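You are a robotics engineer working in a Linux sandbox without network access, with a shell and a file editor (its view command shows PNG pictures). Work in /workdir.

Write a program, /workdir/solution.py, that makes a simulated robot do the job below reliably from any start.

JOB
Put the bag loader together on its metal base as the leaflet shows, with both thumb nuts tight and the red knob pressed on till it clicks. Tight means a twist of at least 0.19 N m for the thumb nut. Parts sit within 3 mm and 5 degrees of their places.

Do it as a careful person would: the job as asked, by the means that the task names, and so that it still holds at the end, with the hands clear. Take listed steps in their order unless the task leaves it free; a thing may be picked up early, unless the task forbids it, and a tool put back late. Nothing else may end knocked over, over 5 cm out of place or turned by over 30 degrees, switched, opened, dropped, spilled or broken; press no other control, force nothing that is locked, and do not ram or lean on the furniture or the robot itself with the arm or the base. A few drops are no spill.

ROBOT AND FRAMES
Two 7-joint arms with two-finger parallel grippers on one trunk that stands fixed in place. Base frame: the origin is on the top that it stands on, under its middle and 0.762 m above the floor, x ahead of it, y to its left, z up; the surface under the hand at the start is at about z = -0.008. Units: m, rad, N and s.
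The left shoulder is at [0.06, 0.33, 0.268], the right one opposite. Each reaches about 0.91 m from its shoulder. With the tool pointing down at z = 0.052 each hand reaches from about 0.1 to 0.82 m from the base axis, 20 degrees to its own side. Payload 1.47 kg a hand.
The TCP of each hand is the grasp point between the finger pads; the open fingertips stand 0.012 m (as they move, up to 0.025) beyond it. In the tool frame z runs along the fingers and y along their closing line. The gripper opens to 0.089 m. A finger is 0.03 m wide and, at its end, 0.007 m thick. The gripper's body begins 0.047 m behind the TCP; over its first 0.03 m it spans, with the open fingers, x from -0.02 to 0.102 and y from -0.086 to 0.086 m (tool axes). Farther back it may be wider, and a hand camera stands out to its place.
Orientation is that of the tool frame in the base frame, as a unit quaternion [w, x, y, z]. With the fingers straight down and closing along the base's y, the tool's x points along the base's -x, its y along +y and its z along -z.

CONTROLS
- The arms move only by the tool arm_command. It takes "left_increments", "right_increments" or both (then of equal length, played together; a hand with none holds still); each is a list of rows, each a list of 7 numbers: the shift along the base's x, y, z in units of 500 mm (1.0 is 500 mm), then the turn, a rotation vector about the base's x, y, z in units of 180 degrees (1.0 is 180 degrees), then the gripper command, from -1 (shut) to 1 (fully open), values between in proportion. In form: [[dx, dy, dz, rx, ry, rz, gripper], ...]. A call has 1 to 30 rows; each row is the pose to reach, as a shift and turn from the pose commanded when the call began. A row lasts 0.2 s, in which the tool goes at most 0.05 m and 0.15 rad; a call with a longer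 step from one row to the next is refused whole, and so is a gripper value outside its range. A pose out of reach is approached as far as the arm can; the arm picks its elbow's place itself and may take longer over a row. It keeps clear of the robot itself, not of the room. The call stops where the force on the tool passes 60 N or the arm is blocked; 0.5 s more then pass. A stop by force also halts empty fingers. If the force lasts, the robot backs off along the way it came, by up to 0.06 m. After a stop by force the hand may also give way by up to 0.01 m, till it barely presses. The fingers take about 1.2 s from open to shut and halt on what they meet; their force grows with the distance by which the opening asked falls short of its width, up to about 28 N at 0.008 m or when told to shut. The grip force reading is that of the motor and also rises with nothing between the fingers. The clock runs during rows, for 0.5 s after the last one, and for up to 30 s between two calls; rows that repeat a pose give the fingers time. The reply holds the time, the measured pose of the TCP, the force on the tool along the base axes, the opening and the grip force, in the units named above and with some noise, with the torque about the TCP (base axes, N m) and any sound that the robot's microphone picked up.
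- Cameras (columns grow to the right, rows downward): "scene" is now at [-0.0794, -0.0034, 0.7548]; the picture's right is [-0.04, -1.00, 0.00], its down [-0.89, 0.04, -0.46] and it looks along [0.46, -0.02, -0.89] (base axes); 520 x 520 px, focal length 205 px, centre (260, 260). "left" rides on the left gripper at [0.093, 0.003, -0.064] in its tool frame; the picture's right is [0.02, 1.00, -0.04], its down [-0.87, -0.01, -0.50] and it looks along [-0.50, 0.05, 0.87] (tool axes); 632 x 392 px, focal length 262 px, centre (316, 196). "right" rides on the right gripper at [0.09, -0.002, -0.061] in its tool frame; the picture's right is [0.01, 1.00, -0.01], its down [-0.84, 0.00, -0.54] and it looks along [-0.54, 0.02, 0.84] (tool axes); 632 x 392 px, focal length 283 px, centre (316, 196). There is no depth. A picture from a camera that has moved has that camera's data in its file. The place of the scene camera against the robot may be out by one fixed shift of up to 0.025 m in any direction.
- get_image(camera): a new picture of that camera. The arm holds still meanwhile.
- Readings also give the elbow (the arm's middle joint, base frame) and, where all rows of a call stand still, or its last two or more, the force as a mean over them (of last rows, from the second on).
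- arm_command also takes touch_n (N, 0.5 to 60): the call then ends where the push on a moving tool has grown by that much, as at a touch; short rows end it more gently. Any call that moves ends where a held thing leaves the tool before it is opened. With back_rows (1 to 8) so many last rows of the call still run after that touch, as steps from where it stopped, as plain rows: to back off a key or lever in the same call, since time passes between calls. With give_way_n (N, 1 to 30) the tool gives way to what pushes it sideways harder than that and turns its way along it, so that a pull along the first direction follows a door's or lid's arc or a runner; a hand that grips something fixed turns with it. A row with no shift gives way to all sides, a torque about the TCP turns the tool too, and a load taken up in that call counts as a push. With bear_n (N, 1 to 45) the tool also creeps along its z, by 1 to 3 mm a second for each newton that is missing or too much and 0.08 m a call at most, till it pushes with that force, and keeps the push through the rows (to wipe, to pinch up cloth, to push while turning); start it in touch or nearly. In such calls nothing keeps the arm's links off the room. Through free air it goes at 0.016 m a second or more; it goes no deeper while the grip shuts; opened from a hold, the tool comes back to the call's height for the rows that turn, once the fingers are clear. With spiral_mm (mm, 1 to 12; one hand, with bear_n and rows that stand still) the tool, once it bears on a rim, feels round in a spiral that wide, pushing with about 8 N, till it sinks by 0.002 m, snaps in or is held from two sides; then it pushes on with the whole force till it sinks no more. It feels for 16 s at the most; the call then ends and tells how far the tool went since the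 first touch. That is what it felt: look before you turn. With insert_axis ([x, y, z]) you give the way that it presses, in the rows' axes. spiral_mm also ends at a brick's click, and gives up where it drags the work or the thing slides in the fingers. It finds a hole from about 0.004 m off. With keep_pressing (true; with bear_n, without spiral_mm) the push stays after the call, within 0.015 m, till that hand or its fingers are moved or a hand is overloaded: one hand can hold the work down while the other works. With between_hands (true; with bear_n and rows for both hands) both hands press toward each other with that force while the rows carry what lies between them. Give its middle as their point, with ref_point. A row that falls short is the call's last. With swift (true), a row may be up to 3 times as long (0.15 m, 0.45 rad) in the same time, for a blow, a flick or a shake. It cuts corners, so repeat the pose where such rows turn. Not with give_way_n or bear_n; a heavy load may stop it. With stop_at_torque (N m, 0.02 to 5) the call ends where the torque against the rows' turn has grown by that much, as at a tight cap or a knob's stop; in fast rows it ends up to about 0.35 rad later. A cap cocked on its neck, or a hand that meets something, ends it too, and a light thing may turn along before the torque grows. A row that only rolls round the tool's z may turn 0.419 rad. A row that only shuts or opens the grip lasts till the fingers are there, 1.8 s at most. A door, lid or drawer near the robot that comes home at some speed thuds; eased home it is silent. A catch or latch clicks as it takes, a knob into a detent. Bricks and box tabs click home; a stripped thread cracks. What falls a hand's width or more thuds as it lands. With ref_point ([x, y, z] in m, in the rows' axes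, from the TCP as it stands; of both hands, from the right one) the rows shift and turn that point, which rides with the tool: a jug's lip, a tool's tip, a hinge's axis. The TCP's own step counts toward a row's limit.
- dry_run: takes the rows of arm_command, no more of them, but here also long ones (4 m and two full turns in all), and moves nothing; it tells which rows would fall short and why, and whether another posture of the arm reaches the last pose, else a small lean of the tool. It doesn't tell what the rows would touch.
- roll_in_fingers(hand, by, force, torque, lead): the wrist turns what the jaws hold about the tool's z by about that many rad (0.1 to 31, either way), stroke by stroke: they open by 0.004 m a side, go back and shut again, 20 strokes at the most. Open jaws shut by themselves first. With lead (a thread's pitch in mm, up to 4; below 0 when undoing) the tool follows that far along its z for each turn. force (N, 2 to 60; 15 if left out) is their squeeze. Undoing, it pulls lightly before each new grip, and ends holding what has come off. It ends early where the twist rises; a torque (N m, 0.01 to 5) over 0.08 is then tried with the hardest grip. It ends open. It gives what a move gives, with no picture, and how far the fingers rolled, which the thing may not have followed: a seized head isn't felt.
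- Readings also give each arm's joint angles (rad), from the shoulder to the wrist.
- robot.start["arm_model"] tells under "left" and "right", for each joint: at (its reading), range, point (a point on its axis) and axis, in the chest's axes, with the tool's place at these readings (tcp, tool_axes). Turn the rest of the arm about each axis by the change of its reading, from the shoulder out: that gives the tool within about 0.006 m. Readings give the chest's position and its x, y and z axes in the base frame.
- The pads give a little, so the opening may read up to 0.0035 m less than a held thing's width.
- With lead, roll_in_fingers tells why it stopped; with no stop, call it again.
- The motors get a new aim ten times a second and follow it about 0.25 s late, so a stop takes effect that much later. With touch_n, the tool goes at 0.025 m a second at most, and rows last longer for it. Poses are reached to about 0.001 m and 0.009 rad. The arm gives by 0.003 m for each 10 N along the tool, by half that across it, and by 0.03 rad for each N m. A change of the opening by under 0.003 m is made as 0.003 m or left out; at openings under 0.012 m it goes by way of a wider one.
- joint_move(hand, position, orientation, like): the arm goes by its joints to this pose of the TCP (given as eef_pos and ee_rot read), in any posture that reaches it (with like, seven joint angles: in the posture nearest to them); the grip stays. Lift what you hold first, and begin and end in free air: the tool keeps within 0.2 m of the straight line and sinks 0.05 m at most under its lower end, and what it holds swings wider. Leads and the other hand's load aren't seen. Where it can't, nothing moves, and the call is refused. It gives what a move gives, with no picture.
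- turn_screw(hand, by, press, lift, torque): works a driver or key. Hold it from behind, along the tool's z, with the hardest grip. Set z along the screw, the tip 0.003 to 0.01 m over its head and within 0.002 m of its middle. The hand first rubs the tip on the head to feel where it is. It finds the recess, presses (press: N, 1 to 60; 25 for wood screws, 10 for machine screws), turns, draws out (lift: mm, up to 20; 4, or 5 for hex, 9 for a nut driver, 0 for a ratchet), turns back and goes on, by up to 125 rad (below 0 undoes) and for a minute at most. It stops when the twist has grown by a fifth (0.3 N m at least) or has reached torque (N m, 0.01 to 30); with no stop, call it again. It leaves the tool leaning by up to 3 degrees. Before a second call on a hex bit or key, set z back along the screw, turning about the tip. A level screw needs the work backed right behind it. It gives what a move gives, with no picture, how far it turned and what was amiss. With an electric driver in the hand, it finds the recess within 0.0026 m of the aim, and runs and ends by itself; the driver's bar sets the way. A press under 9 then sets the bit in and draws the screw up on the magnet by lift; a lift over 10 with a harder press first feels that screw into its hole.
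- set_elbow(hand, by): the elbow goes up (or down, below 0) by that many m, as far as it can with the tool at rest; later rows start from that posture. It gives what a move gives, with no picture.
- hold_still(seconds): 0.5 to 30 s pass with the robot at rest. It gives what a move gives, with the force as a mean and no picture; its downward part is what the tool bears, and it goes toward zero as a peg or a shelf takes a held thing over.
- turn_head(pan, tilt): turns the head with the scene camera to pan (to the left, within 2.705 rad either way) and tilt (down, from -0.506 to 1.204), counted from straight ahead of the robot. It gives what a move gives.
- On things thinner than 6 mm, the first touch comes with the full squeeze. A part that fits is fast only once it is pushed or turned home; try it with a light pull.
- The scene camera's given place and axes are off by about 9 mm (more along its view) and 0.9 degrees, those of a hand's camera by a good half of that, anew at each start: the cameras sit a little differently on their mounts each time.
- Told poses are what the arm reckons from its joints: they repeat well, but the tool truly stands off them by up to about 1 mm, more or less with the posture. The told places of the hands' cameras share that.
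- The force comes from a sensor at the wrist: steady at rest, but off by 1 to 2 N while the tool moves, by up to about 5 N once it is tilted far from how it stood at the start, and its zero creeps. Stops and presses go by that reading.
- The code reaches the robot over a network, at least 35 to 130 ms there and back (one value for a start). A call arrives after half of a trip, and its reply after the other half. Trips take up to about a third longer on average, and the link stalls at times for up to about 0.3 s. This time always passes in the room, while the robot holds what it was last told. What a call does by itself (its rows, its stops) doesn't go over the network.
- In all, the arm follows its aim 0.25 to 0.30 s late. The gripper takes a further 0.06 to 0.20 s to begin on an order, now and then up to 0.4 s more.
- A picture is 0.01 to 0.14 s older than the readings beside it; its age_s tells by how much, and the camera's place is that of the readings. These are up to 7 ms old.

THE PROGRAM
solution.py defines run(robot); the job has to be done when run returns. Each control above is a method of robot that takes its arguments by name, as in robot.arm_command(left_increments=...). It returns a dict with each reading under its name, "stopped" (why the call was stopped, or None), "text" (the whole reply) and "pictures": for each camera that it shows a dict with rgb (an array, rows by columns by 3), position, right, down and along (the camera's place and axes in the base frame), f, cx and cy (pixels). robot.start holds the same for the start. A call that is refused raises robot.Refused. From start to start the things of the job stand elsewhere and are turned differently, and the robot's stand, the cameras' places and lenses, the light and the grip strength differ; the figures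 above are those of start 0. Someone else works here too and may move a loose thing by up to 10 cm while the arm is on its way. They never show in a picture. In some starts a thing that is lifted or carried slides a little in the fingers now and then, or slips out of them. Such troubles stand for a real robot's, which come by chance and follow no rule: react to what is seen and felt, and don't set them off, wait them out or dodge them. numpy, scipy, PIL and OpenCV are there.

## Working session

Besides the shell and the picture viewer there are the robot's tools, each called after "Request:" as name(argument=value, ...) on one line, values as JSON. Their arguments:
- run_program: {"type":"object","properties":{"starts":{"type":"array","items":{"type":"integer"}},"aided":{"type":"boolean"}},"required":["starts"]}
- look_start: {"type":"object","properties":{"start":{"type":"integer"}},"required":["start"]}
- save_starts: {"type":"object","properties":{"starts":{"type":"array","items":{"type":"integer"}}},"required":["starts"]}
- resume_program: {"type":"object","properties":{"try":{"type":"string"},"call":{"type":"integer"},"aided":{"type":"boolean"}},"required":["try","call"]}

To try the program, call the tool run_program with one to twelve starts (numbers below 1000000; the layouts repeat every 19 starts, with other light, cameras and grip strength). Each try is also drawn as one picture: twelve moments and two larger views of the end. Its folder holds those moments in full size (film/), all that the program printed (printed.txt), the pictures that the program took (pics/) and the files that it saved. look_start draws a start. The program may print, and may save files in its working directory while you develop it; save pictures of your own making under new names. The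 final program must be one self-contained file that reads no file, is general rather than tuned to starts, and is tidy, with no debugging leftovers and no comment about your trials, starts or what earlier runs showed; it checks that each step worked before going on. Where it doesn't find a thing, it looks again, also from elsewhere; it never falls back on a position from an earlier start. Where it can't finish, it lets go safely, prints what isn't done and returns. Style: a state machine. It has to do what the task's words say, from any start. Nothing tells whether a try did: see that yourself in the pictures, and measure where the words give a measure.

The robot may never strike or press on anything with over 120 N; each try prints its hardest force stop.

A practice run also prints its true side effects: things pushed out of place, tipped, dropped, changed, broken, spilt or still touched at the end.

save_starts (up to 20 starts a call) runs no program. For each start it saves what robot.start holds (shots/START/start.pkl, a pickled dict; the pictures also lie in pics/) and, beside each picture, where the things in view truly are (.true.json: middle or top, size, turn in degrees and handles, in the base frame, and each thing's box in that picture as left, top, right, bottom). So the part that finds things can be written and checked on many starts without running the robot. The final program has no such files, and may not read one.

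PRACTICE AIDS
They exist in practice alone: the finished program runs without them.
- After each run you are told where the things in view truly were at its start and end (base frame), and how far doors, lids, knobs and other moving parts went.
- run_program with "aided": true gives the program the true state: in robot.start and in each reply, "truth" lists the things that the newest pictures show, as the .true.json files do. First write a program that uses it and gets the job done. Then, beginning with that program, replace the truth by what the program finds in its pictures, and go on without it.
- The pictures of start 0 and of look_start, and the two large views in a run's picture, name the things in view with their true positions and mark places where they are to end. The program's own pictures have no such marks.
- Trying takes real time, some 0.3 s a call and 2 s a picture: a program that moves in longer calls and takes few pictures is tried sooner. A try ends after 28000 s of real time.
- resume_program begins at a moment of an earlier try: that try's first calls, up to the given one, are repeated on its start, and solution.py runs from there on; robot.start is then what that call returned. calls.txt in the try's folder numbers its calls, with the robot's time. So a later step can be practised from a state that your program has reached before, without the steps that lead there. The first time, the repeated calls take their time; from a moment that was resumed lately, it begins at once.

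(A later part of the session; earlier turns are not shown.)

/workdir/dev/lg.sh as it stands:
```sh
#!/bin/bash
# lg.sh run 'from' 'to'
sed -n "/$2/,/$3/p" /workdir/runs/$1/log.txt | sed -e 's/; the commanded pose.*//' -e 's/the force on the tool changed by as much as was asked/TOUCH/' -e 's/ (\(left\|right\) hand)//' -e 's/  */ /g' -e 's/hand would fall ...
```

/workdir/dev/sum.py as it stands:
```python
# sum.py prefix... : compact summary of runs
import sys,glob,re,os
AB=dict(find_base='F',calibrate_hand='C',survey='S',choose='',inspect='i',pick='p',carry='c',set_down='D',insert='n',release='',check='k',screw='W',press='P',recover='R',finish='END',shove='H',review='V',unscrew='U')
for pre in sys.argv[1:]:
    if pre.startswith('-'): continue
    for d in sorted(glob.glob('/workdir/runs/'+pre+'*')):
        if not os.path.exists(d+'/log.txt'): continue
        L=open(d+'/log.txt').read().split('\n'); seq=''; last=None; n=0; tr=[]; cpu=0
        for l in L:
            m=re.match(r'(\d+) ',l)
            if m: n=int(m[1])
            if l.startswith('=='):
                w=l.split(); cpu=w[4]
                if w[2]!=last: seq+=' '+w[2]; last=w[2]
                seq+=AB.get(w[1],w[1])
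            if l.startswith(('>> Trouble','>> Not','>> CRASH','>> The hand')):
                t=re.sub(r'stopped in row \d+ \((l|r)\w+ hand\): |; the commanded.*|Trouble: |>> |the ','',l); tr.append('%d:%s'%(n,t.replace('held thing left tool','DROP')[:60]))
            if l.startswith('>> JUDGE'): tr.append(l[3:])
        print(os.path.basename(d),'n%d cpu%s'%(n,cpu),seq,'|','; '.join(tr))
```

Request:
run_program(starts=[4], aided=true)

```text
start 4: the program ran to its end; ended at 877 s after 354 calls; force stops 0; side effects: none; picture: runs/017_start4/film.png
truly, at the start (base frame, m): nose plate middle [0.464, -0.097, 0.016], turned -63.0 degrees; guide rail middle [0.265, 0.086, 0.011], turned -73.0 degrees; guide rail middle [0.366, 0.08, 0.011], turned -123.0 degrees; bridge bar middle [0.298, -0.218, 0.014], turned -107.0 degrees; pusher block middle [0.383, -0.252, 0.018], turned 172.0 degrees; thumb nut middle [0.473, -0.296, 0.01], turned -20.0 degrees; thumb nut middle [0.366, -0.004, 0.01], turned -171.0 degrees; pusher knob middle [0.217, -0.343, 0.015], turned -8.0 degrees; bag loader leaflet middle [0.639, -0.146, 0.124], turned -98.0 degrees; bag loader kitting board middle [0.363, -0.087, 0.004], turned -96.0 degrees; loader base middle [0.331, -0.104, 0.035], turned -96.0 degrees
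truly, at the end (base frame, m): nose plate middle [0.333, -0.08, 0.033], turned -96.0 degrees; guide rail middle [0.369, -0.108, 0.04], turned -96.0 degrees; guide rail middle [0.292, -0.1, 0.04], turned -96.0 degrees; bridge bar middle [0.334, -0.07, 0.052], turned -96.0 degrees; pusher block middle [0.327, -0.129, 0.051], turned 84.0 degrees; thumb nut middle [0.295, -0.065, 0.063], turned -132.0 degrees; thumb nut middle [0.373, -0.074, 0.063], turned -162.0 degrees; pusher knob middle [0.327, -0.129, 0.068], turned 104.0 degrees; loader base middle [0.33, -0.105, 0.035], turned -96.0 degrees
The bag loader is put together.
```

```bash
cd /workdir; python3 dev/sum.py 017 | cut -c1-700; grep '>> sits' runs/017_start4/log.txt
```

```text
017_start4 n353 cpu80  0FCSCSipcnk 1ipcnk 2ipcnk 3ipcnk 4ipcnkWk 5ipcnkWk 6ipcnk 7ipcnnnkPk 8END | JUDGE 1 1 2 0 0 1 4![-4. -0.  1.] 4![-4. -0.  0.]
>> sits 0 True [-0.6  0.4 -0.4] tilt 1.0 yaw 0.5
>> sits 1 True [-1.   0.8  1. ] tilt 0.6 yaw -0.3
>> sits 2 True [-0.7  0.7  0.9] tilt 0.3 yaw 0.0
>> sits 3 True [-0.4  0.1  0.6] tilt 0.6 yaw 0.6
>> sits 4 True [-0.6  0.1  5.2] tilt 0.1 yaw 28.9
>> sits 4 True [-0.4  0.4 -0.3] tilt 0.1 yaw 34.0
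>> sits 5 True [-0.1  0.5  4.9] tilt 0.1 yaw -0.8
>> sits 5 True [-0.3  0.5 -0.1] tilt 0.1 yaw 6.7
>> sits 6 True [-0.7  0.9  0.9] tilt 0.3 yaw 0.3
>> sits 6 True [-0.7  0.9  0.9] tilt 0.3 yaw 0.3
>> sits 7 True [-4.8  0.4  0.7] tilt 0.1 yaw 31.5
>> sits 7 True [-4.4  0.4 -0.6] tilt 0.2 yaw 34.1
>> sits 6 True [-0.4  0.2  0.3] tilt 0.1 yaw 0.5
```

```bash
cd /workdir && dev/lg.sh 017_start4 '== pick 7' '== check 7' 150 | grep -v 'dry\|img' | sed -n '5,48p'; dev/lg.sh 017_start4 '== press 7' 'JUDGE' 150 | grep 'fit push\|snap'
```

```text
 fit knob q0.48 [ 215.6 -343.2 14.2] yaw 0.9 tilt 0.0 d [-0.92 -0.2 0.06 -0. -0. 0. ]
 fit knob q0.56 [ 216.5 -343. 14.5] yaw 0.9 tilt 0.0 d [ 0.07 -0. 0.33 -0. 0. 0. ]
303 t805 r n11 d[ -9.2 -0.1 -28.2] {touch_n: 8} p [ 223.6 -341.5 35.1] F [0.3, 0.6, -0.1] w38.4 g0 q7 -0.0 
304 t806 r n2 d[0. 0. 0.] p [ 223.7 -341.5 35.1] F [0.3, 0.4, 0.1] w25.6 g28 q7 -0.0 
305 t808 r n6 d[ 0. 0. 14.8] {touch_n: 8} p [ 224.1 -341.6 49.5] F [0.0, 0.4, -0.1] w25.6 g28 q7 -0.0 
== carry 7 cpu 78
307 t814 r n23 d[101.2 217.2 67.3] p [ 325.2 -124.5 117. ] F [0.1, 0.6, 0.1] w25.6 g28 q7 -0.9 
308 t815 r n2 d[ 0. 0. -0.] p [ 325.1 -124.8 117. ] F [0.1, 0.5, 0.0] w25.6 g28 q7 -0.9 
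== insert 7 cpu 78
 fit knob q0.53 [ 328.4 -132.3 96.2] yaw 113.9 tilt 0.3 d [ 0.31 -0.83 0.09 0.08 0.01 -0. ]
 fit knob q0.56 [ 329.1 -134.1 95.5] yaw 113.9 tilt 0.2 d [ 0.75 -1.8 -0.68 -0.36 -0.19 -0. ]
310 t816 r n2 d[-0.3 0.9 0. ] p [ 325.4 -123.7 117. ] F [0.1, 0.5, 0.1] w25.6 g28 q7 -0.9 
311 t818 r n6 d[ 0. 0. -13.] {touch_n: 6} p [ 324.3 -123.4 104. ] F [0.2, 0.4, 0.2] w25.6 g28 q7 -0.9 
 fit knob q0.59 [ 327.9 -131.3 83. ] yaw 113.9 tilt 0.3 d [ 0.24 -0.54 -0.19 0.01 -0.05 -0. ]
 fit knob q0.60 [ 328.4 -132.3 82.6] yaw 113.9 tilt 0.2 d [ 0.43 -0.98 -0.39 -0.17 -0.1 0. ]
 fit base q0.55 [ 329.6 -104.8 30.7] yaw -96.3 tilt 0.1 d [-0. 0.03 -0.04 -0.05 0.04 0.08]
313 t819 r n2 d[-0.2 0.6 0.2] {touch_n: 6} p [ 324.4 -123.3 104.1] F [0.2, 0.3, 0.2] w25.6 g28 q7 -0.9 
314 t821 r n11 d[ 0. 0. -18.8] {touch_n: 5} p [ 324.9 -123.5 99. ] F [0.2, 0.5, 0.2] w25.6 g28 q7 -0.9 stopped in row 6: TOUCH
315 t822 r n8 d[ 0. 0. -13.3] {touch_n: 8} p [ 324.8 -123.3 98.5] F [0.3, 0.7, 0.2] w25.6 g28 q7 -0.9 stopped in row 4: TOUCH
316 t824 r n6 d[ 0. 0. 14.8] {touch_n: 10} p [ 324.9 -123.4 113.6] F [0.2, 0.4, 0.1] w25.6 g28 q7 -0.9 
== insert 7 cpu 78
 fit knob q0.58 [ 328.4 -131.7 92.4] yaw 113.9 tilt 0.2 d [ 0.14 -0.34 -0.17 -0.26 -0.12 -0. ]
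 fit knob q0.58 [ 328.8 -132.7 92.1] yaw 113.9 tilt 0.4 d [ 0.38 -0.93 -0.35 -0.36 -0.16 -0. ]
318 t825 r n2 d[-0.2 0.2 0. ] p [ 324.8 -123.6 113.4] F [0.1, 0.5, 0.1] w25.6 g28 q7 -0.9 
319 t826 r n4 d[ 0. 0. -8.6] {touch_n: 6} p [ 324.7 -123.5 104.8] F [0.2, 0.6, 0.2] w25.6 g28 q7 -0.9 
 fit knob q0.59 [ 328.6 -132.4 83.6] yaw 113.9 tilt 0.3 d [ 0.22 -0.56 -0.17 -0.17 -0.08 -0. ]
 fit knob q0.60 [ 328.8 -133. 83.4] yaw 113.9 tilt 0.5 d [ 0.23 -0.58 -0.24 -0.23 -0.1 -0. ]
 fit base q0.55 [ 329.7 -104.9 30.5] yaw -96.2 tilt 0.0 d [ 0.13 -0.15 -0.22 0. 0.03 0.18]
321 t828 r n2 d[ 0. 0.3 -0. ] {touch_n: 6} p [ 325. -122.3 105. ] F [0.2, 0.5, 0.0] w25.6 g28 q7 -0.9 
322 t830 r n11 d[ 0. 0. -18.8] {touch_n: 5} p [ 325.2 -122.5 97.8] F [0.0, 0.5, 0.2] w25.6 g28 q7 -0.9 stopped in row 7: TOUCH
323 t831 r n7 d[ 0. 0. -11.9] {touch_n: 8} p [ 325.3 -122.6 97. ] F [0.1, 0.7, 0.4] w25.6 g28 q7 -0.9 stopped in row 4: TOUCH
324 t833 r n6 d[ 0. 0. 14.8] {touch_n: 10} p [ 324.8 -122.5 111.9] F [0.1, 0.6, 0.1] w25.6 g28 q7 -0.9 
== insert 7 cpu 79
 fit knob q0.58 [ 328.6 -131.2 90.1] yaw 114.4 tilt 0.2 d [ 0.05 -0.17 -0.09 -0.11 -0.07 0. ]
 fit knob q0.57 [ 328.6 -131.3 90. ] yaw 114.4 tilt 0.2 d [ 0.04 -0.12 -0.05 -0.05 -0.04 0. ]
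326 t834 r n2 d[-0.2 0.3 0. ] p [ 324.8 -122.8 111.7] F [0.0, 0.6, 0.1] w25.6 g28 q7 -0.9 
327 t835 r n4 d[ 0. 0. -6.8] {touch_n: 6} p [ 324.5 -122.6 105.4] F [0.1, 0.7, 0.3] w25.6 g27 q7 -0.9 
 fit knob q0.58 [ 328.1 -131.5 83.9] yaw 113.9 tilt 0.3 d [ 0.03 -0.08 -0.03 -0.06 -0.02 -0. ]
 fit knob q0.59 [ 328.1 -131.5 83.9] yaw 113.9 tilt 0.2 d [ 0.01 -0.07 -0.02 -0.04 -0.01 -0. ]
 fit base q0.54 [ 329.6 -104.8 30.5] yaw -96.3 tilt 0.0 d [-0.03 -0.01 -0.2 -0.01 0.02 0.13]
329 t837 r n2 d[-0. 0. -0.2] {touch_n: 6} p [ 324.5 -122.6 105.3] F [0.2, 0.6, 0.2] w25.6 g28 q7 -0.9 
330 t839 r n11 d[ 0. 0. -18.8] {touch_n: 5} p [ 325.1 -121.8 89.8] F [-0.1, 0.7, 1.3] w25.6 g28 q7 -0.9 stopped in row 11: TOUCH
331 t841 r n2 d[0. 0. 0.] p [ 325.1 -121.9 89.7] F [0.1, 0.7, 0.3] w34.4 g0 q7 -0.9 
332 t842 r n5 d[-2.4 5.5 43.1] p [ 322.3 -116.6 133.3] F [0.4, 0.7, 0.2] w34.4 g0 q7 -1.0 
345 t862 r n2 d[-0.6 -0.2 -2. ] p [ 327.6 -127.5 104.8] F [0.8, 0.8, 14.4] w0.0 g22 q7 -1.3 heard: snap
 fit pusher q0.51 [ 326.8 -132.7 40.8] yaw -5.8 tilt 0.1 d [-0.72 -0.2 0.3 0.07 -0.07 0.17]
```

```bash
cd /workdir && wc -l src/*.py dev/*.py && cat src/a_geom.py src/b_kit.py
```

```text
   166 src/a_geom.py
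   112 src/b_kit.py
   195 src/c_fit.py
   127 src/d_find.py
   152 src/e_hand.py
   126 src/f_scene.py
   557 src/g_job.py
    12 dev/aim.py
    18 dev/b1.py
    48 dev/ba.py
    10 dev/build.py
    23 dev/drop.py
     8 dev/ed.py
   227 dev/f_job_proto.py
    86 dev/fit0.py
   132 dev/geom_old.py
    56 dev/h.py
    40 dev/lib0.py
    13 dev/mont.py
    11 dev/show.py
    13 dev/st.py
    19 dev/sum.py
     8 dev/t1.py
    16 dev/t10.py
    16 dev/t11.py
    13 dev/t12.py
    11 dev/t13.py
    11 dev/t14.py
    22 dev/t15.py
    19 dev/t16.py
    22 dev/t17.py
    15 dev/t18.py
    17 dev/t2.py
    17 dev/t3.py
    23 dev/t4.py
    26 dev/t5.py
    31 dev/t6.py
    21 dev/t7.py
    23 dev/t8.py
    11 dev/t9.py
   119 dev/tail.py
    15 dev/tile.py
     9 dev/xhead.py
  2616 total
import collections
import copy
import functools
import heapq
import itertools

import cv2
import numpy as np
from scipy.spatial import ConvexHull
from scipy.spatial.transform import Rotation

MM = 0.001
DEG = np.pi / 180
UP = np.array([0.0, 0.0, 1.0])


# ---------------------------------------------------------------- frames

def frame(rot=None, pos=(0, 0, 0)):
    """The 4 x 4 pose with this rotation matrix and position."""
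    pose = np.eye(4)
    if rot is not None:
        pose[:3, :3] = rot
    pose[:3, 3] = pos
    return pose


def shift(x=0.0, y=0.0, z=0.0):
    return frame(pos=(x, y, z))


def turn(x=0.0, y=0.0, z=0.0):
    return frame(cv2.Rodrigues(np.array([x, y, z], float))[0])


def nudge(six):
    """The pose made of a shift and a rotation vector."""
    pose = turn(*six[3:6])
    pose[:3, 3] = six[:3]
    return pose


def nudged(pose, six):
    """The pose shifted along, and turned about, the outer frame's axes at its own origin."""
    return frame(turn(*six[3:6])[:3, :3] @ pose[:3, :3], pose[:3, 3] + six[:3])


def apply(pose, points):
    return np.asarray(points) @ pose[:3, :3].T + pose[:3, 3]


def inverse(pose):
    return np.linalg.inv(pose)


def rotvec(pose):
    return Rotation.from_matrix(pose[:3, :3]).as_rotvec()


def yaw_of(pose):
    return np.arctan2(pose[1, 0], pose[0, 0])


def tilt_of(pose):
    return np.arccos(np.clip(pose[2, 2], -1, 1))


def wrap(angle):
    return (angle + np.pi) % (2 * np.pi) - np.pi


def norm(vectors):
    return np.linalg.norm(vectors, axis=-1)


def apart(pose, other):
    """The level distance between two poses."""
    return norm(pose[:2, 3] - other[:2, 3])


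def unit(vectors):
    return vectors / np.maximum(norm(vectors), 1e-12)[..., None]


# ---------------------------------------------------------------- shapes

def box(xs, ys, zs):
    return np.array(list(itertools.product(xs, ys, zs)), float)


def ring(radius, z, x=0.0, y=0.0, sides=24):
    angles = np.arange(sides) * 2 * np.pi / sides
    return np.c_[x + radius * np.cos(angles), y + radius * np.sin(angles), np.full(sides, z)]


def lathe(profile, x=0.0, y=0.0, sides=24):
    return np.vstack([ring(radius, z, x, y, sides) for radius, z in profile])


def rim(radius, z, x=0.0, sides=12):
    """The edges round a hole in the upper face (z over 0) or the lower one."""
    corners = ring(radius, z, x, sides=sides)
    normal = np.sign(z) * UP
    return [(a, b, normal, normal) for a, b in zip(corners, np.roll(corners, 1, axis=0))]


class Shape:
    """A rigid body made of convex pieces, with sample points along its edges.

    pieces are clouds of corners; lines are further edges (start, end, normals of both faces);
    bevel is the radius to which the edges are rounded.
    """

    def __init__(self, pieces, lines=(), colour=None, bevel=0.0, spacing=2 * MM):
        self.pieces = [np.asarray(piece) for piece in pieces]
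        self.colour = colour
        self.bevel = bevel
        self.planes = []
        edges = [(*line, True) for line in lines]
        for corners in self.pieces:
            hull = ConvexHull(corners)
            self.planes.append(np.unique(hull.equations.round(6), axis=0))
            for i, neighbours in enumerate(hull.neighbors):
                for k, j in enumerate(neighbours):
                    first, second = hull.equations[i, :3], hull.equations[j, :3]
                    if j > i and first @ second < 0.9999:
                        a, b = corners[np.delete(hull.simplices[i], k)]
                        edges.append((a, b, first, second, first @ second < 0.8))
        samples = []
        for a, b, first, second, sharp in edges:
            count = max(1, round(norm(b - a) / spacing))
            samples += [(a + (b - a) * (k + 0.5) / count, unit(b - a), first, second, sharp)
                        for k in range(count)]
        self.points, self.tangents, self.first, self.second, self.sharp = map(np.array, zip(*samples))

    def hides(self, eye, points):
        """Which of the points (own frame) are hidden from the eye by this body."""
        hidden = np.zeros(len(points), bool)
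        rays = eye - points
        for planes in self.planes:
            outside = points @ planes[:, :3].T + planes[:, 3] + 0.05 * MM
            rate = rays @ planes[:, :3].T
            cut = -outside / np.where(abs(rate) < 1e-12, 1e-12, rate)
            enter = np.where(rate < 0, cut, 0).max(axis=1).clip(0)
            leave = np.where(rate >= 0, cut, 1).min(axis=1).clip(None, 1)
            hidden |= enter < leave
        return hidden

    def distance(self, points):
        """A lower bound on each point's distance from the body; below zero inside it."""
        return np.min([(points @ p[:, :3].T + p[:, 3]).max(axis=1) for p in self.planes], axis=0)

    def extent(self, pose):
        """The heights of the body's lowest and highest points in this pose."""
        heights = apply(pose, np.vstack(self.pieces))[:, 2]
        return heights.min(), heights.max()


def clearance(shape, pose, others):
    """About how far the shape in this pose stays from the others, a list of (shape, pose)."""
    gaps = [1.0]
    for other, place in others:
        to_other = inverse(place) @ pose
        gaps += [other.distance(apply(to_other, shape.points)).min(),
                 shape.distance(apply(inverse(to_other), other.points[::3])).min()]
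    return min(gaps)


# ---------------------------------------------------------------- the kit and the gripper

# bite: how far the pads reach below the middle; grips: how far off its middle to hold it, the best first;
# symmetry: how many turns about z leave it the same; entry: the lift at which it is clear of what locates it;
# proud: how high it rests before it is fastened;
# rests: heights over the board at which it may lie; falls: turns about x and y by which it may lie toppled.
# Lengths are mm of the drawing, angles degrees.
Kind = collections.namedtuple("Kind", "name bite grips symmetry entry proud rests falls")
KINDS = {
    "plate": Kind("nose plate", 1.6, (17, 24, 0, 53), 1, 3, 0, (12, 0, -9), []),
    "rail": Kind("guide rail", 1.5, (0, 12, 30, 48), 2, 38, 0, (0, -9), [(90, 0)]),
    "bar": Kind("bridge bar", 4, (0, 8, 25, 42), 2, 20, 0, (8, 0, -9), [(90, 0)]),
    "nut": Kind("thumb nut", 3, (0, 7), 12, 12, 6, (0, -9), [(90, 0), (180, 0)]),
    "pusher": Kind("pusher block", 3, (0, 7), 2, 14, 0, (0, -9), [(90, 0), (0, 90), (149, 0), (0, 141)]),
    "knob": Kind("red knob", 2, (0, 7), 12, 11, 1, (0, -9), [(73, 0), (90, 0), (180, 0)]),
}

# The leaflet's steps in their order: the part, its middle on the base (mm of the drawing) and its turn.
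Step = collections.namedtuple("Step", "kind seat yaw")
STEPS = [
    Step("plate", (-25, 0, 2), 0),
    Step("rail", (0, 39, 9), 0),
    Step("rail", (0, -39, 9), 0),
    Step("bar", (-35, 0, 22), 90 * DEG),
    Step("nut", (-35, 39, 34), 0),
    Step("nut", (-35, -39, 34), 0),
    Step("pusher", (28, 0, 10), 90 * DEG),
    Step("knob", (28, 0, 39), 0),
]


class Kit:
    """The kit's drawing in mm, stretched to the measured scale across and in height.

    A part's origin is the middle of its body, x runs along it and the jaws close along its y.
    The base's origin is the middle of its top; its studs stand on the side of negative x.
    """

    def __init__(self, across=0.95, height=0.95):
        self.across, self.height = across, height
        self.mm = np.array([across, across, height]) * MM
        arc = np.linspace(90, 270, 21) * DEG
        outline = [*zip(35 * np.cos(arc) - 50, 28 * np.sin(arc)), (85, -28), (85, 28)]
        posts = [lathe([(2.9, 0), (2.9, top - 1.3), (1.8, top)], x, y, 16)
                 for x, top in ((-35, 38), (35, 13.5)) for y in (-39, 39)]
        stem = [lathe([(8, 6), (8, 16)]), lathe([(3.9, 16), (3.9, 25.5), (2.5, 27)], sides=16)]
        head = lathe([(8, -5), (13, 3), (13, 9), (9, 13)], sides=32)
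        nut = apply(turn(z=15 * DEG), lathe([(14, -2.8), (14, 8)], sides=12))
        board = [box((-300, 260), (-120, 180), (-39, -30)), box((-67, 67), (-57, 57), (-30, -22)),
                 *[box((x - 5, x + 5), (102, 168), (-30, -18)) for x in (-70, 30)],
                 *[box((100, 140), (y - 4, y + 4), (-30, -22)) for y in (-55, -5)]]
        table = box((-900, 900), (-900, 900), (-80, -39))
        behind = [(x, y, z) for x in (-330, 290) for y, z in ((192, -39), (360, 230), (420, 230), (420, -39))]
        self.board = Shape([piece * self.mm for piece in (*board, table)], spacing=30 * MM)
        self.leaflet_zone = Shape([behind * self.mm], spacing=50 * MM)
        self.shapes = {
            "base": self.shape([box((-60, 60), (-50, 50), (-30, 0)), *posts], [], "white", 1.0),
            "plate": self.shape([[(x, y, z) for x, y in outline for z in (-2, 2)]],
                                [(4.8, 1.2, 15), (4.8, 1.2, 70)], "black"),
            "rail": self.shape([box((-58, 58), (-9, 9), (-9, 9))], [(3.9, 8, -35), (3.9, 8, 35)], "blue"),
            "bar": self.shape([box((-52, 52), (-12, 12), (-4, 4))], [(3.9, 3, -39), (3.9, 3, 39)], "yellow"),
            "nut": self.shape([nut, lathe([(8, -8), (8, -2.8)])], [(3.1, 8, 0)], "yellow"),
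            "pusher": self.shape([box((-28, 28), (-15, 15), (-6, 6)), *stem], [], "white", 0.4),
            "knob": self.shape([head, lathe([(8, -13), (8, -5)])], [], "red"),
        }

    def shape(self, pieces, holes, colour, bevel=0.0):
        lines = [(a * self.mm, b * self.mm, *normals) for radius, z, x in holes for side in (1, -1)
                 for a, b, *normals in rim(radius, side * z, x)]
        return Shape([np.asarray(piece) * self.mm for piece in pieces], lines, colour, bevel * MM)

    def at(self, x, y, z):
        return frame(pos=self.mm * (x, y, z))

    def seat(self, step):
        return self.at(*step.seat) @ turn(z=step.yaw)


FULL_OPENING = 88.9 * MM


def pad_end(opening):
    """How far the pads end beyond the TCP; the fingers swing on links of 55 mm."""
    return np.sqrt(0.055 ** 2 - (opening / 2 - 9 * MM) ** 2) - 31.1 * MM


def fingertips(opening):
    return pad_end(opening) + 1.4 * MM


@functools.lru_cache(maxsize=None)
def finger_cover(opening_mm):
    """A slightly oversized pair of fingers: what they hide from the hand's camera."""
    inner, tip = opening_mm / 2 - 1, pad_end(opening_mm * MM) / MM + 2
    finger = np.vstack([box((-17.5, 17.5), (inner, inner + 9), (tip - 60, tip)),
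                        box((-8, 8), (inner, inner + 19), (tip - 60, tip - 5)),
                        box((-17, 17), (inner, inner + 38), (tip - 70, tip - 42))])
    return Shape([finger * (1, side, 1) * MM for side in (1, -1)], spacing=1.0)


@functools.lru_cache(maxsize=None)
def gripper_shape(opening_mm):
    """Fingers, knuckles, body and camera in the tool frame, with the pads ending at z = 0."""
    inner, back = opening_mm / 2, pad_end(opening_mm * MM) / MM
    finger = np.vstack([box((-16, 16), (inner, inner + 6.5), (-40, 1.4)),
                        box((-6, 6), [inner + 15], [-8]), box((-16, 16), [inner + 34], (-68, -52))])
    body = [box((-20, 20), (-inner - 42, inner + 42), (-back - 100, -back - 50)),
            lathe([(40, -back - 77), (55, -back - 150), (55, -back - 300)], sides=8),
            box((0, 116), (-26, 26), (-back - 115, -back - 46))]
    return Shape([piece * MM for piece in (finger, finger * (1, -1, 1), *body)], spacing=10 * MM)
```

```bash
cd /workdir && cat src/c_fit.py src/d_find.py
```

```text
# ---------------------------------------------------------------- pictures

class Camera:
    """A hand's camera: its told place on the tool, and the measured error of that place."""

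    def __init__(self):
        self.mounts = []
        self.mount = np.eye(4)
        self.error = np.zeros(6)

    def note_mount(self, mount):
        self.mounts.append(mount)
        stack = np.array(self.mounts)
        self.mount = frame(Rotation.from_matrix(stack[:, :3, :3]).mean().as_matrix(),
                           np.median(stack[:, :3, 3], axis=0))


class View:
    """A picture, with where its camera and the tool stood."""

    HUES = {"red": (2, 20), "yellow": (48, 18), "blue": (220, 24)}

    def __init__(self, picture, camera=None, opening=FULL_OPENING):
        self.rgb = cv2.GaussianBlur(np.asarray(picture["rgb"], np.float32), (0, 0), 0.6)
        self.focal = picture["f"]
        self.centre = np.array([picture["cx"], picture["cy"]]) - 0.5
        axes = np.array([picture["right"], picture["down"], picture["along"]]).T
        self.told = frame(Rotation.from_matrix(axes).as_matrix(), picture["position"])
        self.camera = camera
        self.opening = opening
        self.paints = {}

    @property
    def pose(self):
        return self.told @ nudge(self.camera.error) if self.camera else self.told

    @property
    def tool(self):
        return self.told @ inverse(self.camera.mount)

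    def fingers(self):
        """The hand's own fingers as a list of (shape, pose)."""
        return [(finger_cover(round(self.opening / MM)), self.tool)] if self.camera else []

    def pixels(self, points):
        """Pixels of points given in the camera's frame."""
        return points[..., :2] / np.maximum(points[..., 2:], 1e-3) * self.focal + self.centre

    def within(self, pixels, border=3):
        rows, columns = self.rgb.shape[:2]
        return ((pixels > border) & (pixels < (columns - 1 - border, rows - 1 - border))).all(axis=-1)

    def paint(self, colour):
        """For each pixel, from 0 to 1, how surely it has this saturated colour."""
        if colour not in self.paints:
            few = self.rgb[::4, ::4].reshape(-1, 3) + 1
            grey = few[(few.min(axis=1) > 0.7 * few.max(axis=1)) & (few.min(axis=1) > 40)]
            cast = unit(grey.sum(axis=0) + 1) * 3 ** 0.5
            hue, saturation, value = cv2.split(cv2.cvtColor(self.rgb / np.float32(cast), cv2.COLOR_RGB2HSV))
            middle, width = self.HUES[colour]
            off = abs((hue - middle + 180) % 360 - 180)
            self.paints[colour] = (((width - off) / 5).clip(0, 1) * ((saturation - 0.3) / 0.15).clip(0, 1)
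                                   * ((saturation * value - 10) / 15).clip(0, 1))
        return self.paints[colour]


def sample(image, pixels, method=cv2.INTER_LINEAR):
    return cv2.remap(image, pixels.astype(np.float32), None, method, borderMode=cv2.BORDER_REPLICATE)


# ---------------------------------------------------------------- fitting shapes to edges

SIDES, HOLES, CREASES = 6, 6, 7


def visible_edges(view, shape, to_camera, cover=()):
    """The shape's edge points that the view shows, with their pixels, outward normals and groups.

    The outline is grouped by the side that it faces; the rims of holes and the creases are groups too.
    """
    eye = inverse(to_camera)[:3, 3]
    sight = unit(eye - shape.points)
    first, second = (sight * shape.first).sum(axis=1), (sight * shape.second).sum(axis=1)
    outline = (first > 0) != (second > 0)
    hole = (shape.first == shape.second).all(axis=1)
    crease = shape.sharp & (np.minimum(first, second) > 0.15) & (hole | (shape.bevel == 0))
    chosen = np.flatnonzero(outline | crease)
    chosen = chosen[view.within(view.pixels(apply(to_camera, shape.points[chosen])))]
    chosen = chosen[~shape.hides(eye, (shape.points + 2 * MM * hole[:, None] * shape.first)[chosen])]
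    for other, pose in cover:
        to_other = inverse(pose) @ view.pose @ to_camera
        chosen = chosen[~other.hides(apply(to_other, eye), apply(to_other, shape.points[chosen]))]
    corner = (shape.first + shape.second)[chosen]
    outward = unit(np.cross(shape.tangents[chosen], sight[chosen]))
    outward *= np.where((outward * corner).sum(axis=1) < 0, -1, 1)[:, None]
    square = abs((shape.first * shape.second).sum(axis=1))[chosen, None] < 0.01
    points = shape.points[chosen] + shape.bevel * square * (outward - corner)
    pixels, ahead, aside = (view.pixels(apply(to_camera, points + 0.1 * MM * step))
                            for step in (0, shape.tangents[chosen], outward))
    normals = unit(ahead - pixels)[:, ::-1] * (1, -1)
    normals *= np.where((normals * (aside - pixels)).sum(axis=1) < 0, -1, 1)[:, None]
    sides = np.round(np.arctan2(*normals.T) * SIDES / (2 * np.pi)).astype(int) % SIDES
    return points, pixels, normals, np.select([outline[chosen], hole[chosen]], [sides, HOLES], CREASES)


def nearest_edges(view, colour, pixels, normals, outline, reach):
    """For each edge point, the offset (px) of the best picture edge along its normal, and its weight."""
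    steps = np.arange(-round(2 * reach) - 4, round(2 * reach) + 5) / 2
    line = pixels[:, None] + normals[:, None] * steps[:, None]
    along = normals[:, None, ::-1] * (1, -1)
    profile = sum(sample(view.rgb, line + k * along, cv2.INTER_CUBIC) for k in (-1.5, -0.5, 0.5, 1.5)) / 4
    slope = norm(profile[:, 4:-2] - profile[:, 2:-4])
    before, peak, after = slope[:, :-2], slope[:, 1:-1], slope[:, 2:]
    faint = 1.5 + profile[:, 4:-4].mean(axis=2) / 30
    steps = steps[4:-4]
    if colour in View.HUES:
        paint = sample(view.paint(colour), line)
        apt = 0.1 + 0.9 * (1.5 * (paint[:, :-8] - paint[:, 8:])).clip(0, 1)
    else:
        brighter = (profile[:, 2:-6] - profile[:, 6:-2]).sum(axis=2) > 0
        apt = np.where(brighter == (colour == "white"), 1.0, 0.5)
    apt = np.where(outline[:, None], apt, 1.0)
    merit = ((peak > before) & (peak >= after)) * apt * peak / (peak + 3 * faint)
    merit *= np.exp(-(steps / reach) ** 2)
    best = np.arange(len(pixels)), merit.argmax(axis=1)
    before, peak, after = before[best], peak[best], after[best]
    offsets = steps[best[1]] + 0.25 * ((after - before) / np.maximum(2 * peak - before - after, 1e-6)).clip(-2, 2)
    weights = (merit[best] > 0) * peak ** 2 / (peak ** 2 + faint[best] ** 2)
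    return offsets, weights * np.minimum(1, 0.3 + 1.4 * apt[best])


def support(evidence):
    """How well the tracks' edge points lie on picture edges, from 0 to 1. A short side counts like a long one."""
    total, weight = 0.2, 1.0
    for agreement, groups in evidence:
        shares = ([1] * SIDES + [2, 0.5]) / (np.bincount(groups, minlength=CREASES + 1) + 3)
        total, weight = total + agreement @ shares[groups], weight + shares[groups].sum()
    return total / weight


def fit_edges(tracks, spread, reach, start=None):
    """Finds the unknowns with which the shapes' edges meet the pictures' edges, from up to reach px off.

    A track is (view, shape, place, cover): place(unknowns) takes the shape into the camera's frame,
    and cover lists what may hide it. spread is how far from zero each unknown is expected.
    Gives the unknowns and each track's evidence: how well each edge point agrees, and its group.
    """
    spread = np.asarray(spread, float)
    unknowns = np.zeros(len(spread)) if start is None else np.array(start, float)
    probes = 1e-6 * np.eye(len(spread))
    involved = [[k for k, probe in enumerate(probes) if (place(unknowns + probe) != place(unknowns)).any()]
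                for _, _, place, _ in tracks]
    for reach in [*np.geomspace(reach, 1.5, 2 + int(2.5 * np.log(reach / 1.5))), 1.5]:
        blocks, groups = [], []
        for (view, shape, place, cover), columns in zip(tracks, involved):
            points, pixels, normals, group = visible_edges(view, shape, place(unknowns), cover)
            block = np.zeros((len(points), len(spread) + 2))
            if len(points):
                block[:, -2], block[:, -1] = nearest_edges(view, shape.colour, pixels, normals, group < SIDES, reach)
            for k in columns:
                moved = view.pixels(apply(place(unknowns + probes[k]), points))
                block[:, k] = ((moved - pixels) * normals).sum(axis=1) * 1e6
            blocks.append(block)
            groups.append(group)
        stack = np.vstack(blocks)
        jacobian, offsets, weights = stack[:, :-2], stack[:, -2], stack[:, -1]
        step = np.zeros(len(spread))
        for slack in max(0.3, 0.2 * reach) * np.array([2.5, 1.5, 1, 1, 1]):
            trust = weights / (slack ** 2 + (jacobian @ step - offsets) ** 2) / 6
            step = np.linalg.solve((jacobian.T * trust) @ jacobian + np.diag(spread ** -2),
                                   jacobian.T @ (trust * offsets) - unknowns / spread ** 2)
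        unknowns = unknowns + step
    agreements = [block[:, -1] * np.exp(-(block[:, :-2] @ step - block[:, -2]) ** 2) for block in blocks]
    return unknowns, list(zip(agreements, groups))


def fit_pose(views, shape, pose, spread, error, cover=(), axes=np.eye(4), riders=()):
    """Refines a pose that may be off by error (m). Gives the pose and its mean support in the views.

    spread is how far it is expected to shift along (mm) and to turn about (degrees) each of the axes.
    cover and riders are lists of (shape, pose): what may hide the shape, and what moves with it.
    """
    pivot, bodies = frame(axes[:3, :3], pose[:3, 3]), [(shape, pose), *riders]

    def track(view, body):
        start, rest = inverse(view.pose) @ pivot, inverse(pivot) @ body[1]
        others = [other for other in bodies if other is not body]
        return view, body[0], lambda six: start @ nudge(six) @ rest, [*cover, *others, *view.fingers()]

    tracks = [track(view, body) for view in views for body in bodies]
    reach = max(2, *(error * view.focal / max(0.06, norm(view.pose[:3, 3] - pose[:3, 3])) for view in views))
    six, evidence = fit_edges(tracks, np.multiply(spread, [MM] * 3 + [DEG] * 3), reach)
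    return pivot @ nudge(six) @ inverse(pivot) @ pose, support(evidence)


# ---------------------------------------------------------------- finding things

def spot(view, shape, centre, radius, cover=(), cell=2 * MM, count=4, stance=np.eye(4)):
    """Searches the level plane round centre for the shape's outline and colour.

    Gives the best matches as (score, pose).
    """
    ticks = np.arange(-radius, radius, cell)
    ground = np.stack(np.broadcast_arrays(ticks[None], ticks[:, None], 0.0), axis=-1) + centre
    pixels = view.pixels(apply(inverse(view.pose), ground))
    coarse = ground[1::3, 1::3]
    hidden = np.zeros(coarse.shape[:2], bool)
    for other, pose in [*cover, *view.fingers()]:
        eye, points = (apply(inverse(pose), p) for p in (view.pose[:3, 3], coarse.reshape(-1, 3)))
        hidden |= other.hides(eye, points).reshape(hidden.shape)
    hidden = cv2.resize(hidden.astype(np.float32), ground.shape[:2]) > 0.1
    shown = view.within(pixels) & ~hidden
    if shown.sum() < 100:
        return []
    top = sample(view.rgb, pixels)
    level = np.log(top + 25)
    warmth = cv2.GaussianBlur(2 * level[..., 0] - level[..., 1] - level[..., 2], (0, 0), 1)
    dx, dy = (cv2.Sobel(np.dstack([level, 1.5 * warmth]), -1, *order) / 8 for order in ((1, 0), (0, 1)))
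    strength = (dx ** 2 + dy ** 2).sum(axis=2)
    strength += 0.02 ** 2 + 3 * np.percentile(strength[shown], 40)
    dark = np.percentile(top[shown].mean(axis=1), 30)
    if shape.colour == "white":
        paint = (top.min(axis=2) / dark - 1.1).clip(0, 0.6) / 0.6
    elif shape.colour == "black":
        board = np.percentile(warmth[shown & (top.mean(axis=2) < 1.3 * dark)], 30)
        paint = (1.6 - top.max(axis=2) / dark).clip(0, 0.7) / 0.7 * (0.3 + (warmth - board) / 0.12).clip(0, 1)
    else:
        paint = sample(view.paint(shape.colour), pixels)
    layers = [(dx ** 2 - dy ** 2).sum(axis=2) / strength, 2 * (dx * dy).sum(axis=2) / strength, paint]
    layers = [cv2.GaussianBlur(np.float32(layer * shown), (0, 0), 0.7) for layer in layers]

    corners = apply(stance, np.vstack(shape.pieces))[:, :2] / cell
    sides = ConvexHull(corners).equations
    size = int(norm(corners).max()) + 6
    patch = np.stack(np.meshgrid(*[np.arange(-size, size + 1)] * 2), axis=-1)
    is_round = np.ptp(sides[:, 2]) < 0.5
    span = np.pi if (-corners @ sides[:, :2].T + sides[:, 2]).max() < 0.5 else 2 * np.pi
    yaws = [0.0] if is_round else np.arange(0, span, 2.5 / size)
    scores = []
    for yaw in yaws:
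        normals = sides[:, :2] @ turn(z=yaw)[:2, :2].T
        gaps = patch @ normals.T + sides[:, 2]
        gap, (nx, ny) = gaps.max(axis=2), np.moveaxis(normals[gaps.argmax(axis=2)], 2, 0)
        edge, inside, around = (1 - abs(gap)).clip(0), gap < 0, (gap > 1) & (gap < 5)
        kernels = [(nx ** 2 - ny ** 2) * edge / edge.sum(), 2 * nx * ny * edge / edge.sum(),
                   inside / inside.sum() - around / around.sum()]
        scores.append(sum(cv2.filter2D(layer, -1, kernel, borderType=cv2.BORDER_CONSTANT)
                          for layer, kernel in zip(layers, kernels)) / 2)
    score, best_yaw = np.max(scores, axis=0), np.argmax(scores, axis=0)
    matches = []
    for _ in range(count):
        peak = np.unravel_index(score.argmax(), score.shape)
        matches.append((score[peak], frame(pos=ground[peak]) @ turn(z=yaws[best_yaw[peak]]) @ stance))
        score[shape.distance(apply(inverse(matches[-1][1]), ground.reshape(-1, 3))).reshape(score.shape) < 7 * MM] = 0
    return matches


# ---------------------------------------------------------------- calibrating a hand's camera

def finger_outlines():
    """The straight edges of each fully open finger, as the hand's camera sees them (tool frame)."""
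    half = FULL_OPENING / MM / 2
    edges = [((-15, half, -20), (-15, half, 8), (-1, 0, 0), (0, -1, 0)),
             ((-12, half, 11.3), (11, half, 11.3), (0, 0, 1), (0, -1, 0)),
             ((16, half + 2, 9.9), (16, half + 5.5, 9.9), (0, 0, 1), (1, 0, 0)),
             ((16, half + 6.5, -3), (16, half + 6.5, 8), (0, 1, 0), (1, 0, 0))]
    return [Shape([], [np.array(edge) * (1, side, 1) * [[MM], [MM], [1], [1]] for edge in edges],
                  "black", spacing=0.5 * MM) for side in (1, -1)]


def find_fingers(blend):
    """The shift of the camera that brings the fingers' outlines onto the dark fingers in the picture."""
    to_camera = inverse(blend.camera.mount)
    edges = [visible_edges(blend, shape, to_camera) for shape in finger_outlines()]
    points, normals = (np.vstack([edge[k] for edge in edges])[::4] for k in (0, 2))
    across, along = np.arange(-18, 18.1, 1.5), np.arange(-30, 30.1, 2)
    shifts = box(across, across, along) * MM
    pixels = blend.pixels(apply(to_camera, points) - shifts[:, None])
    level = np.log(blend.rgb.mean(axis=2) + 10)
    contrast = (sample(level, pixels + 3 * normals) - sample(level, pixels - 3 * normals)).clip(-0.5, 0.5)
    return shifts[(contrast * blend.within(pixels)).sum(axis=1).argmax()]


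def calibrate(views, kit, near):
    """Measures a camera's error, the base's pose and the kit's scale from views all round the base.

    Gives the base's pose, the kit, and the lesser of the base's and the fingers' support.
    """
    camera, base = views[0].camera, kit.shapes["base"]
    blend = copy.copy(views[0])
    blend.rgb = np.mean([view.rgb for view in views], axis=0)
    camera.error = np.r_[find_fingers(blend), 0, 0, 0]
    # Unknowns: camera error, base shift and turn, two scales, finger spread, then each view's arm error.
    spread = np.r_[[0.01] * 10, 0.06, 0.1, 0.2 * MM, ([0.4 * MM] * 3 + [0.0012] * 3) * len(views)]
    fingers = [(blend, shape, lambda u, side=side: inverse(camera.mount @ nudge(u[:6])) @ shift(y=side * u[12]), [])
               for shape, side in zip(finger_outlines(), (1, -1))]

    def attempt(guess, start, reach):
        def pose(u):
            return nudged(guess, np.r_[u[6:9], 0, 0, u[9]])

        def place(u, k):
            eye = views[k].told @ nudge(u[:6]) @ nudge(u[13 + 6 * k:19 + 6 * k])
            return inverse(eye) @ pose(u) @ np.diag([1 + u[10], 1 + u[10], 1 + u[11], 1])

        tracks = [(view, base, functools.partial(place, k=k), view.fingers()) for k, view in enumerate(views)]
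        unknowns, evidence = fit_edges(tracks + fingers, spread, reach, start)
        return support(evidence[:-2]), support(evidence[-2:]), pose(unknowns), unknowns

    start = np.r_[camera.error, np.zeros(len(spread) - 6)]
    guesses = [spot(views[0], base, near + rise * UP, 0.14, cell=3 * MM, count=1)[0][1] for rise in (-0.01, 0, 0.01)]
    _, _, rough, start = max((attempt(guess, start, 14) for guess in guesses), key=lambda a: a[0])
    start[6:10] = 0
    results = []
    for half_turn, stretch in itertools.product((0, np.pi), (-0.1, 0, 0.1)):
        start[11] = stretch
        results.append(attempt(rough @ turn(z=half_turn), start, 5))
    on_base, on_fingers, pose, unknowns = max(results, key=lambda a: a[0])
    camera.error = unknowns[:6]
    return pose, Kit(kit.across * (1 + unknowns[10]), kit.height * (1 + unknowns[11])), min(on_base, on_fingers)
```

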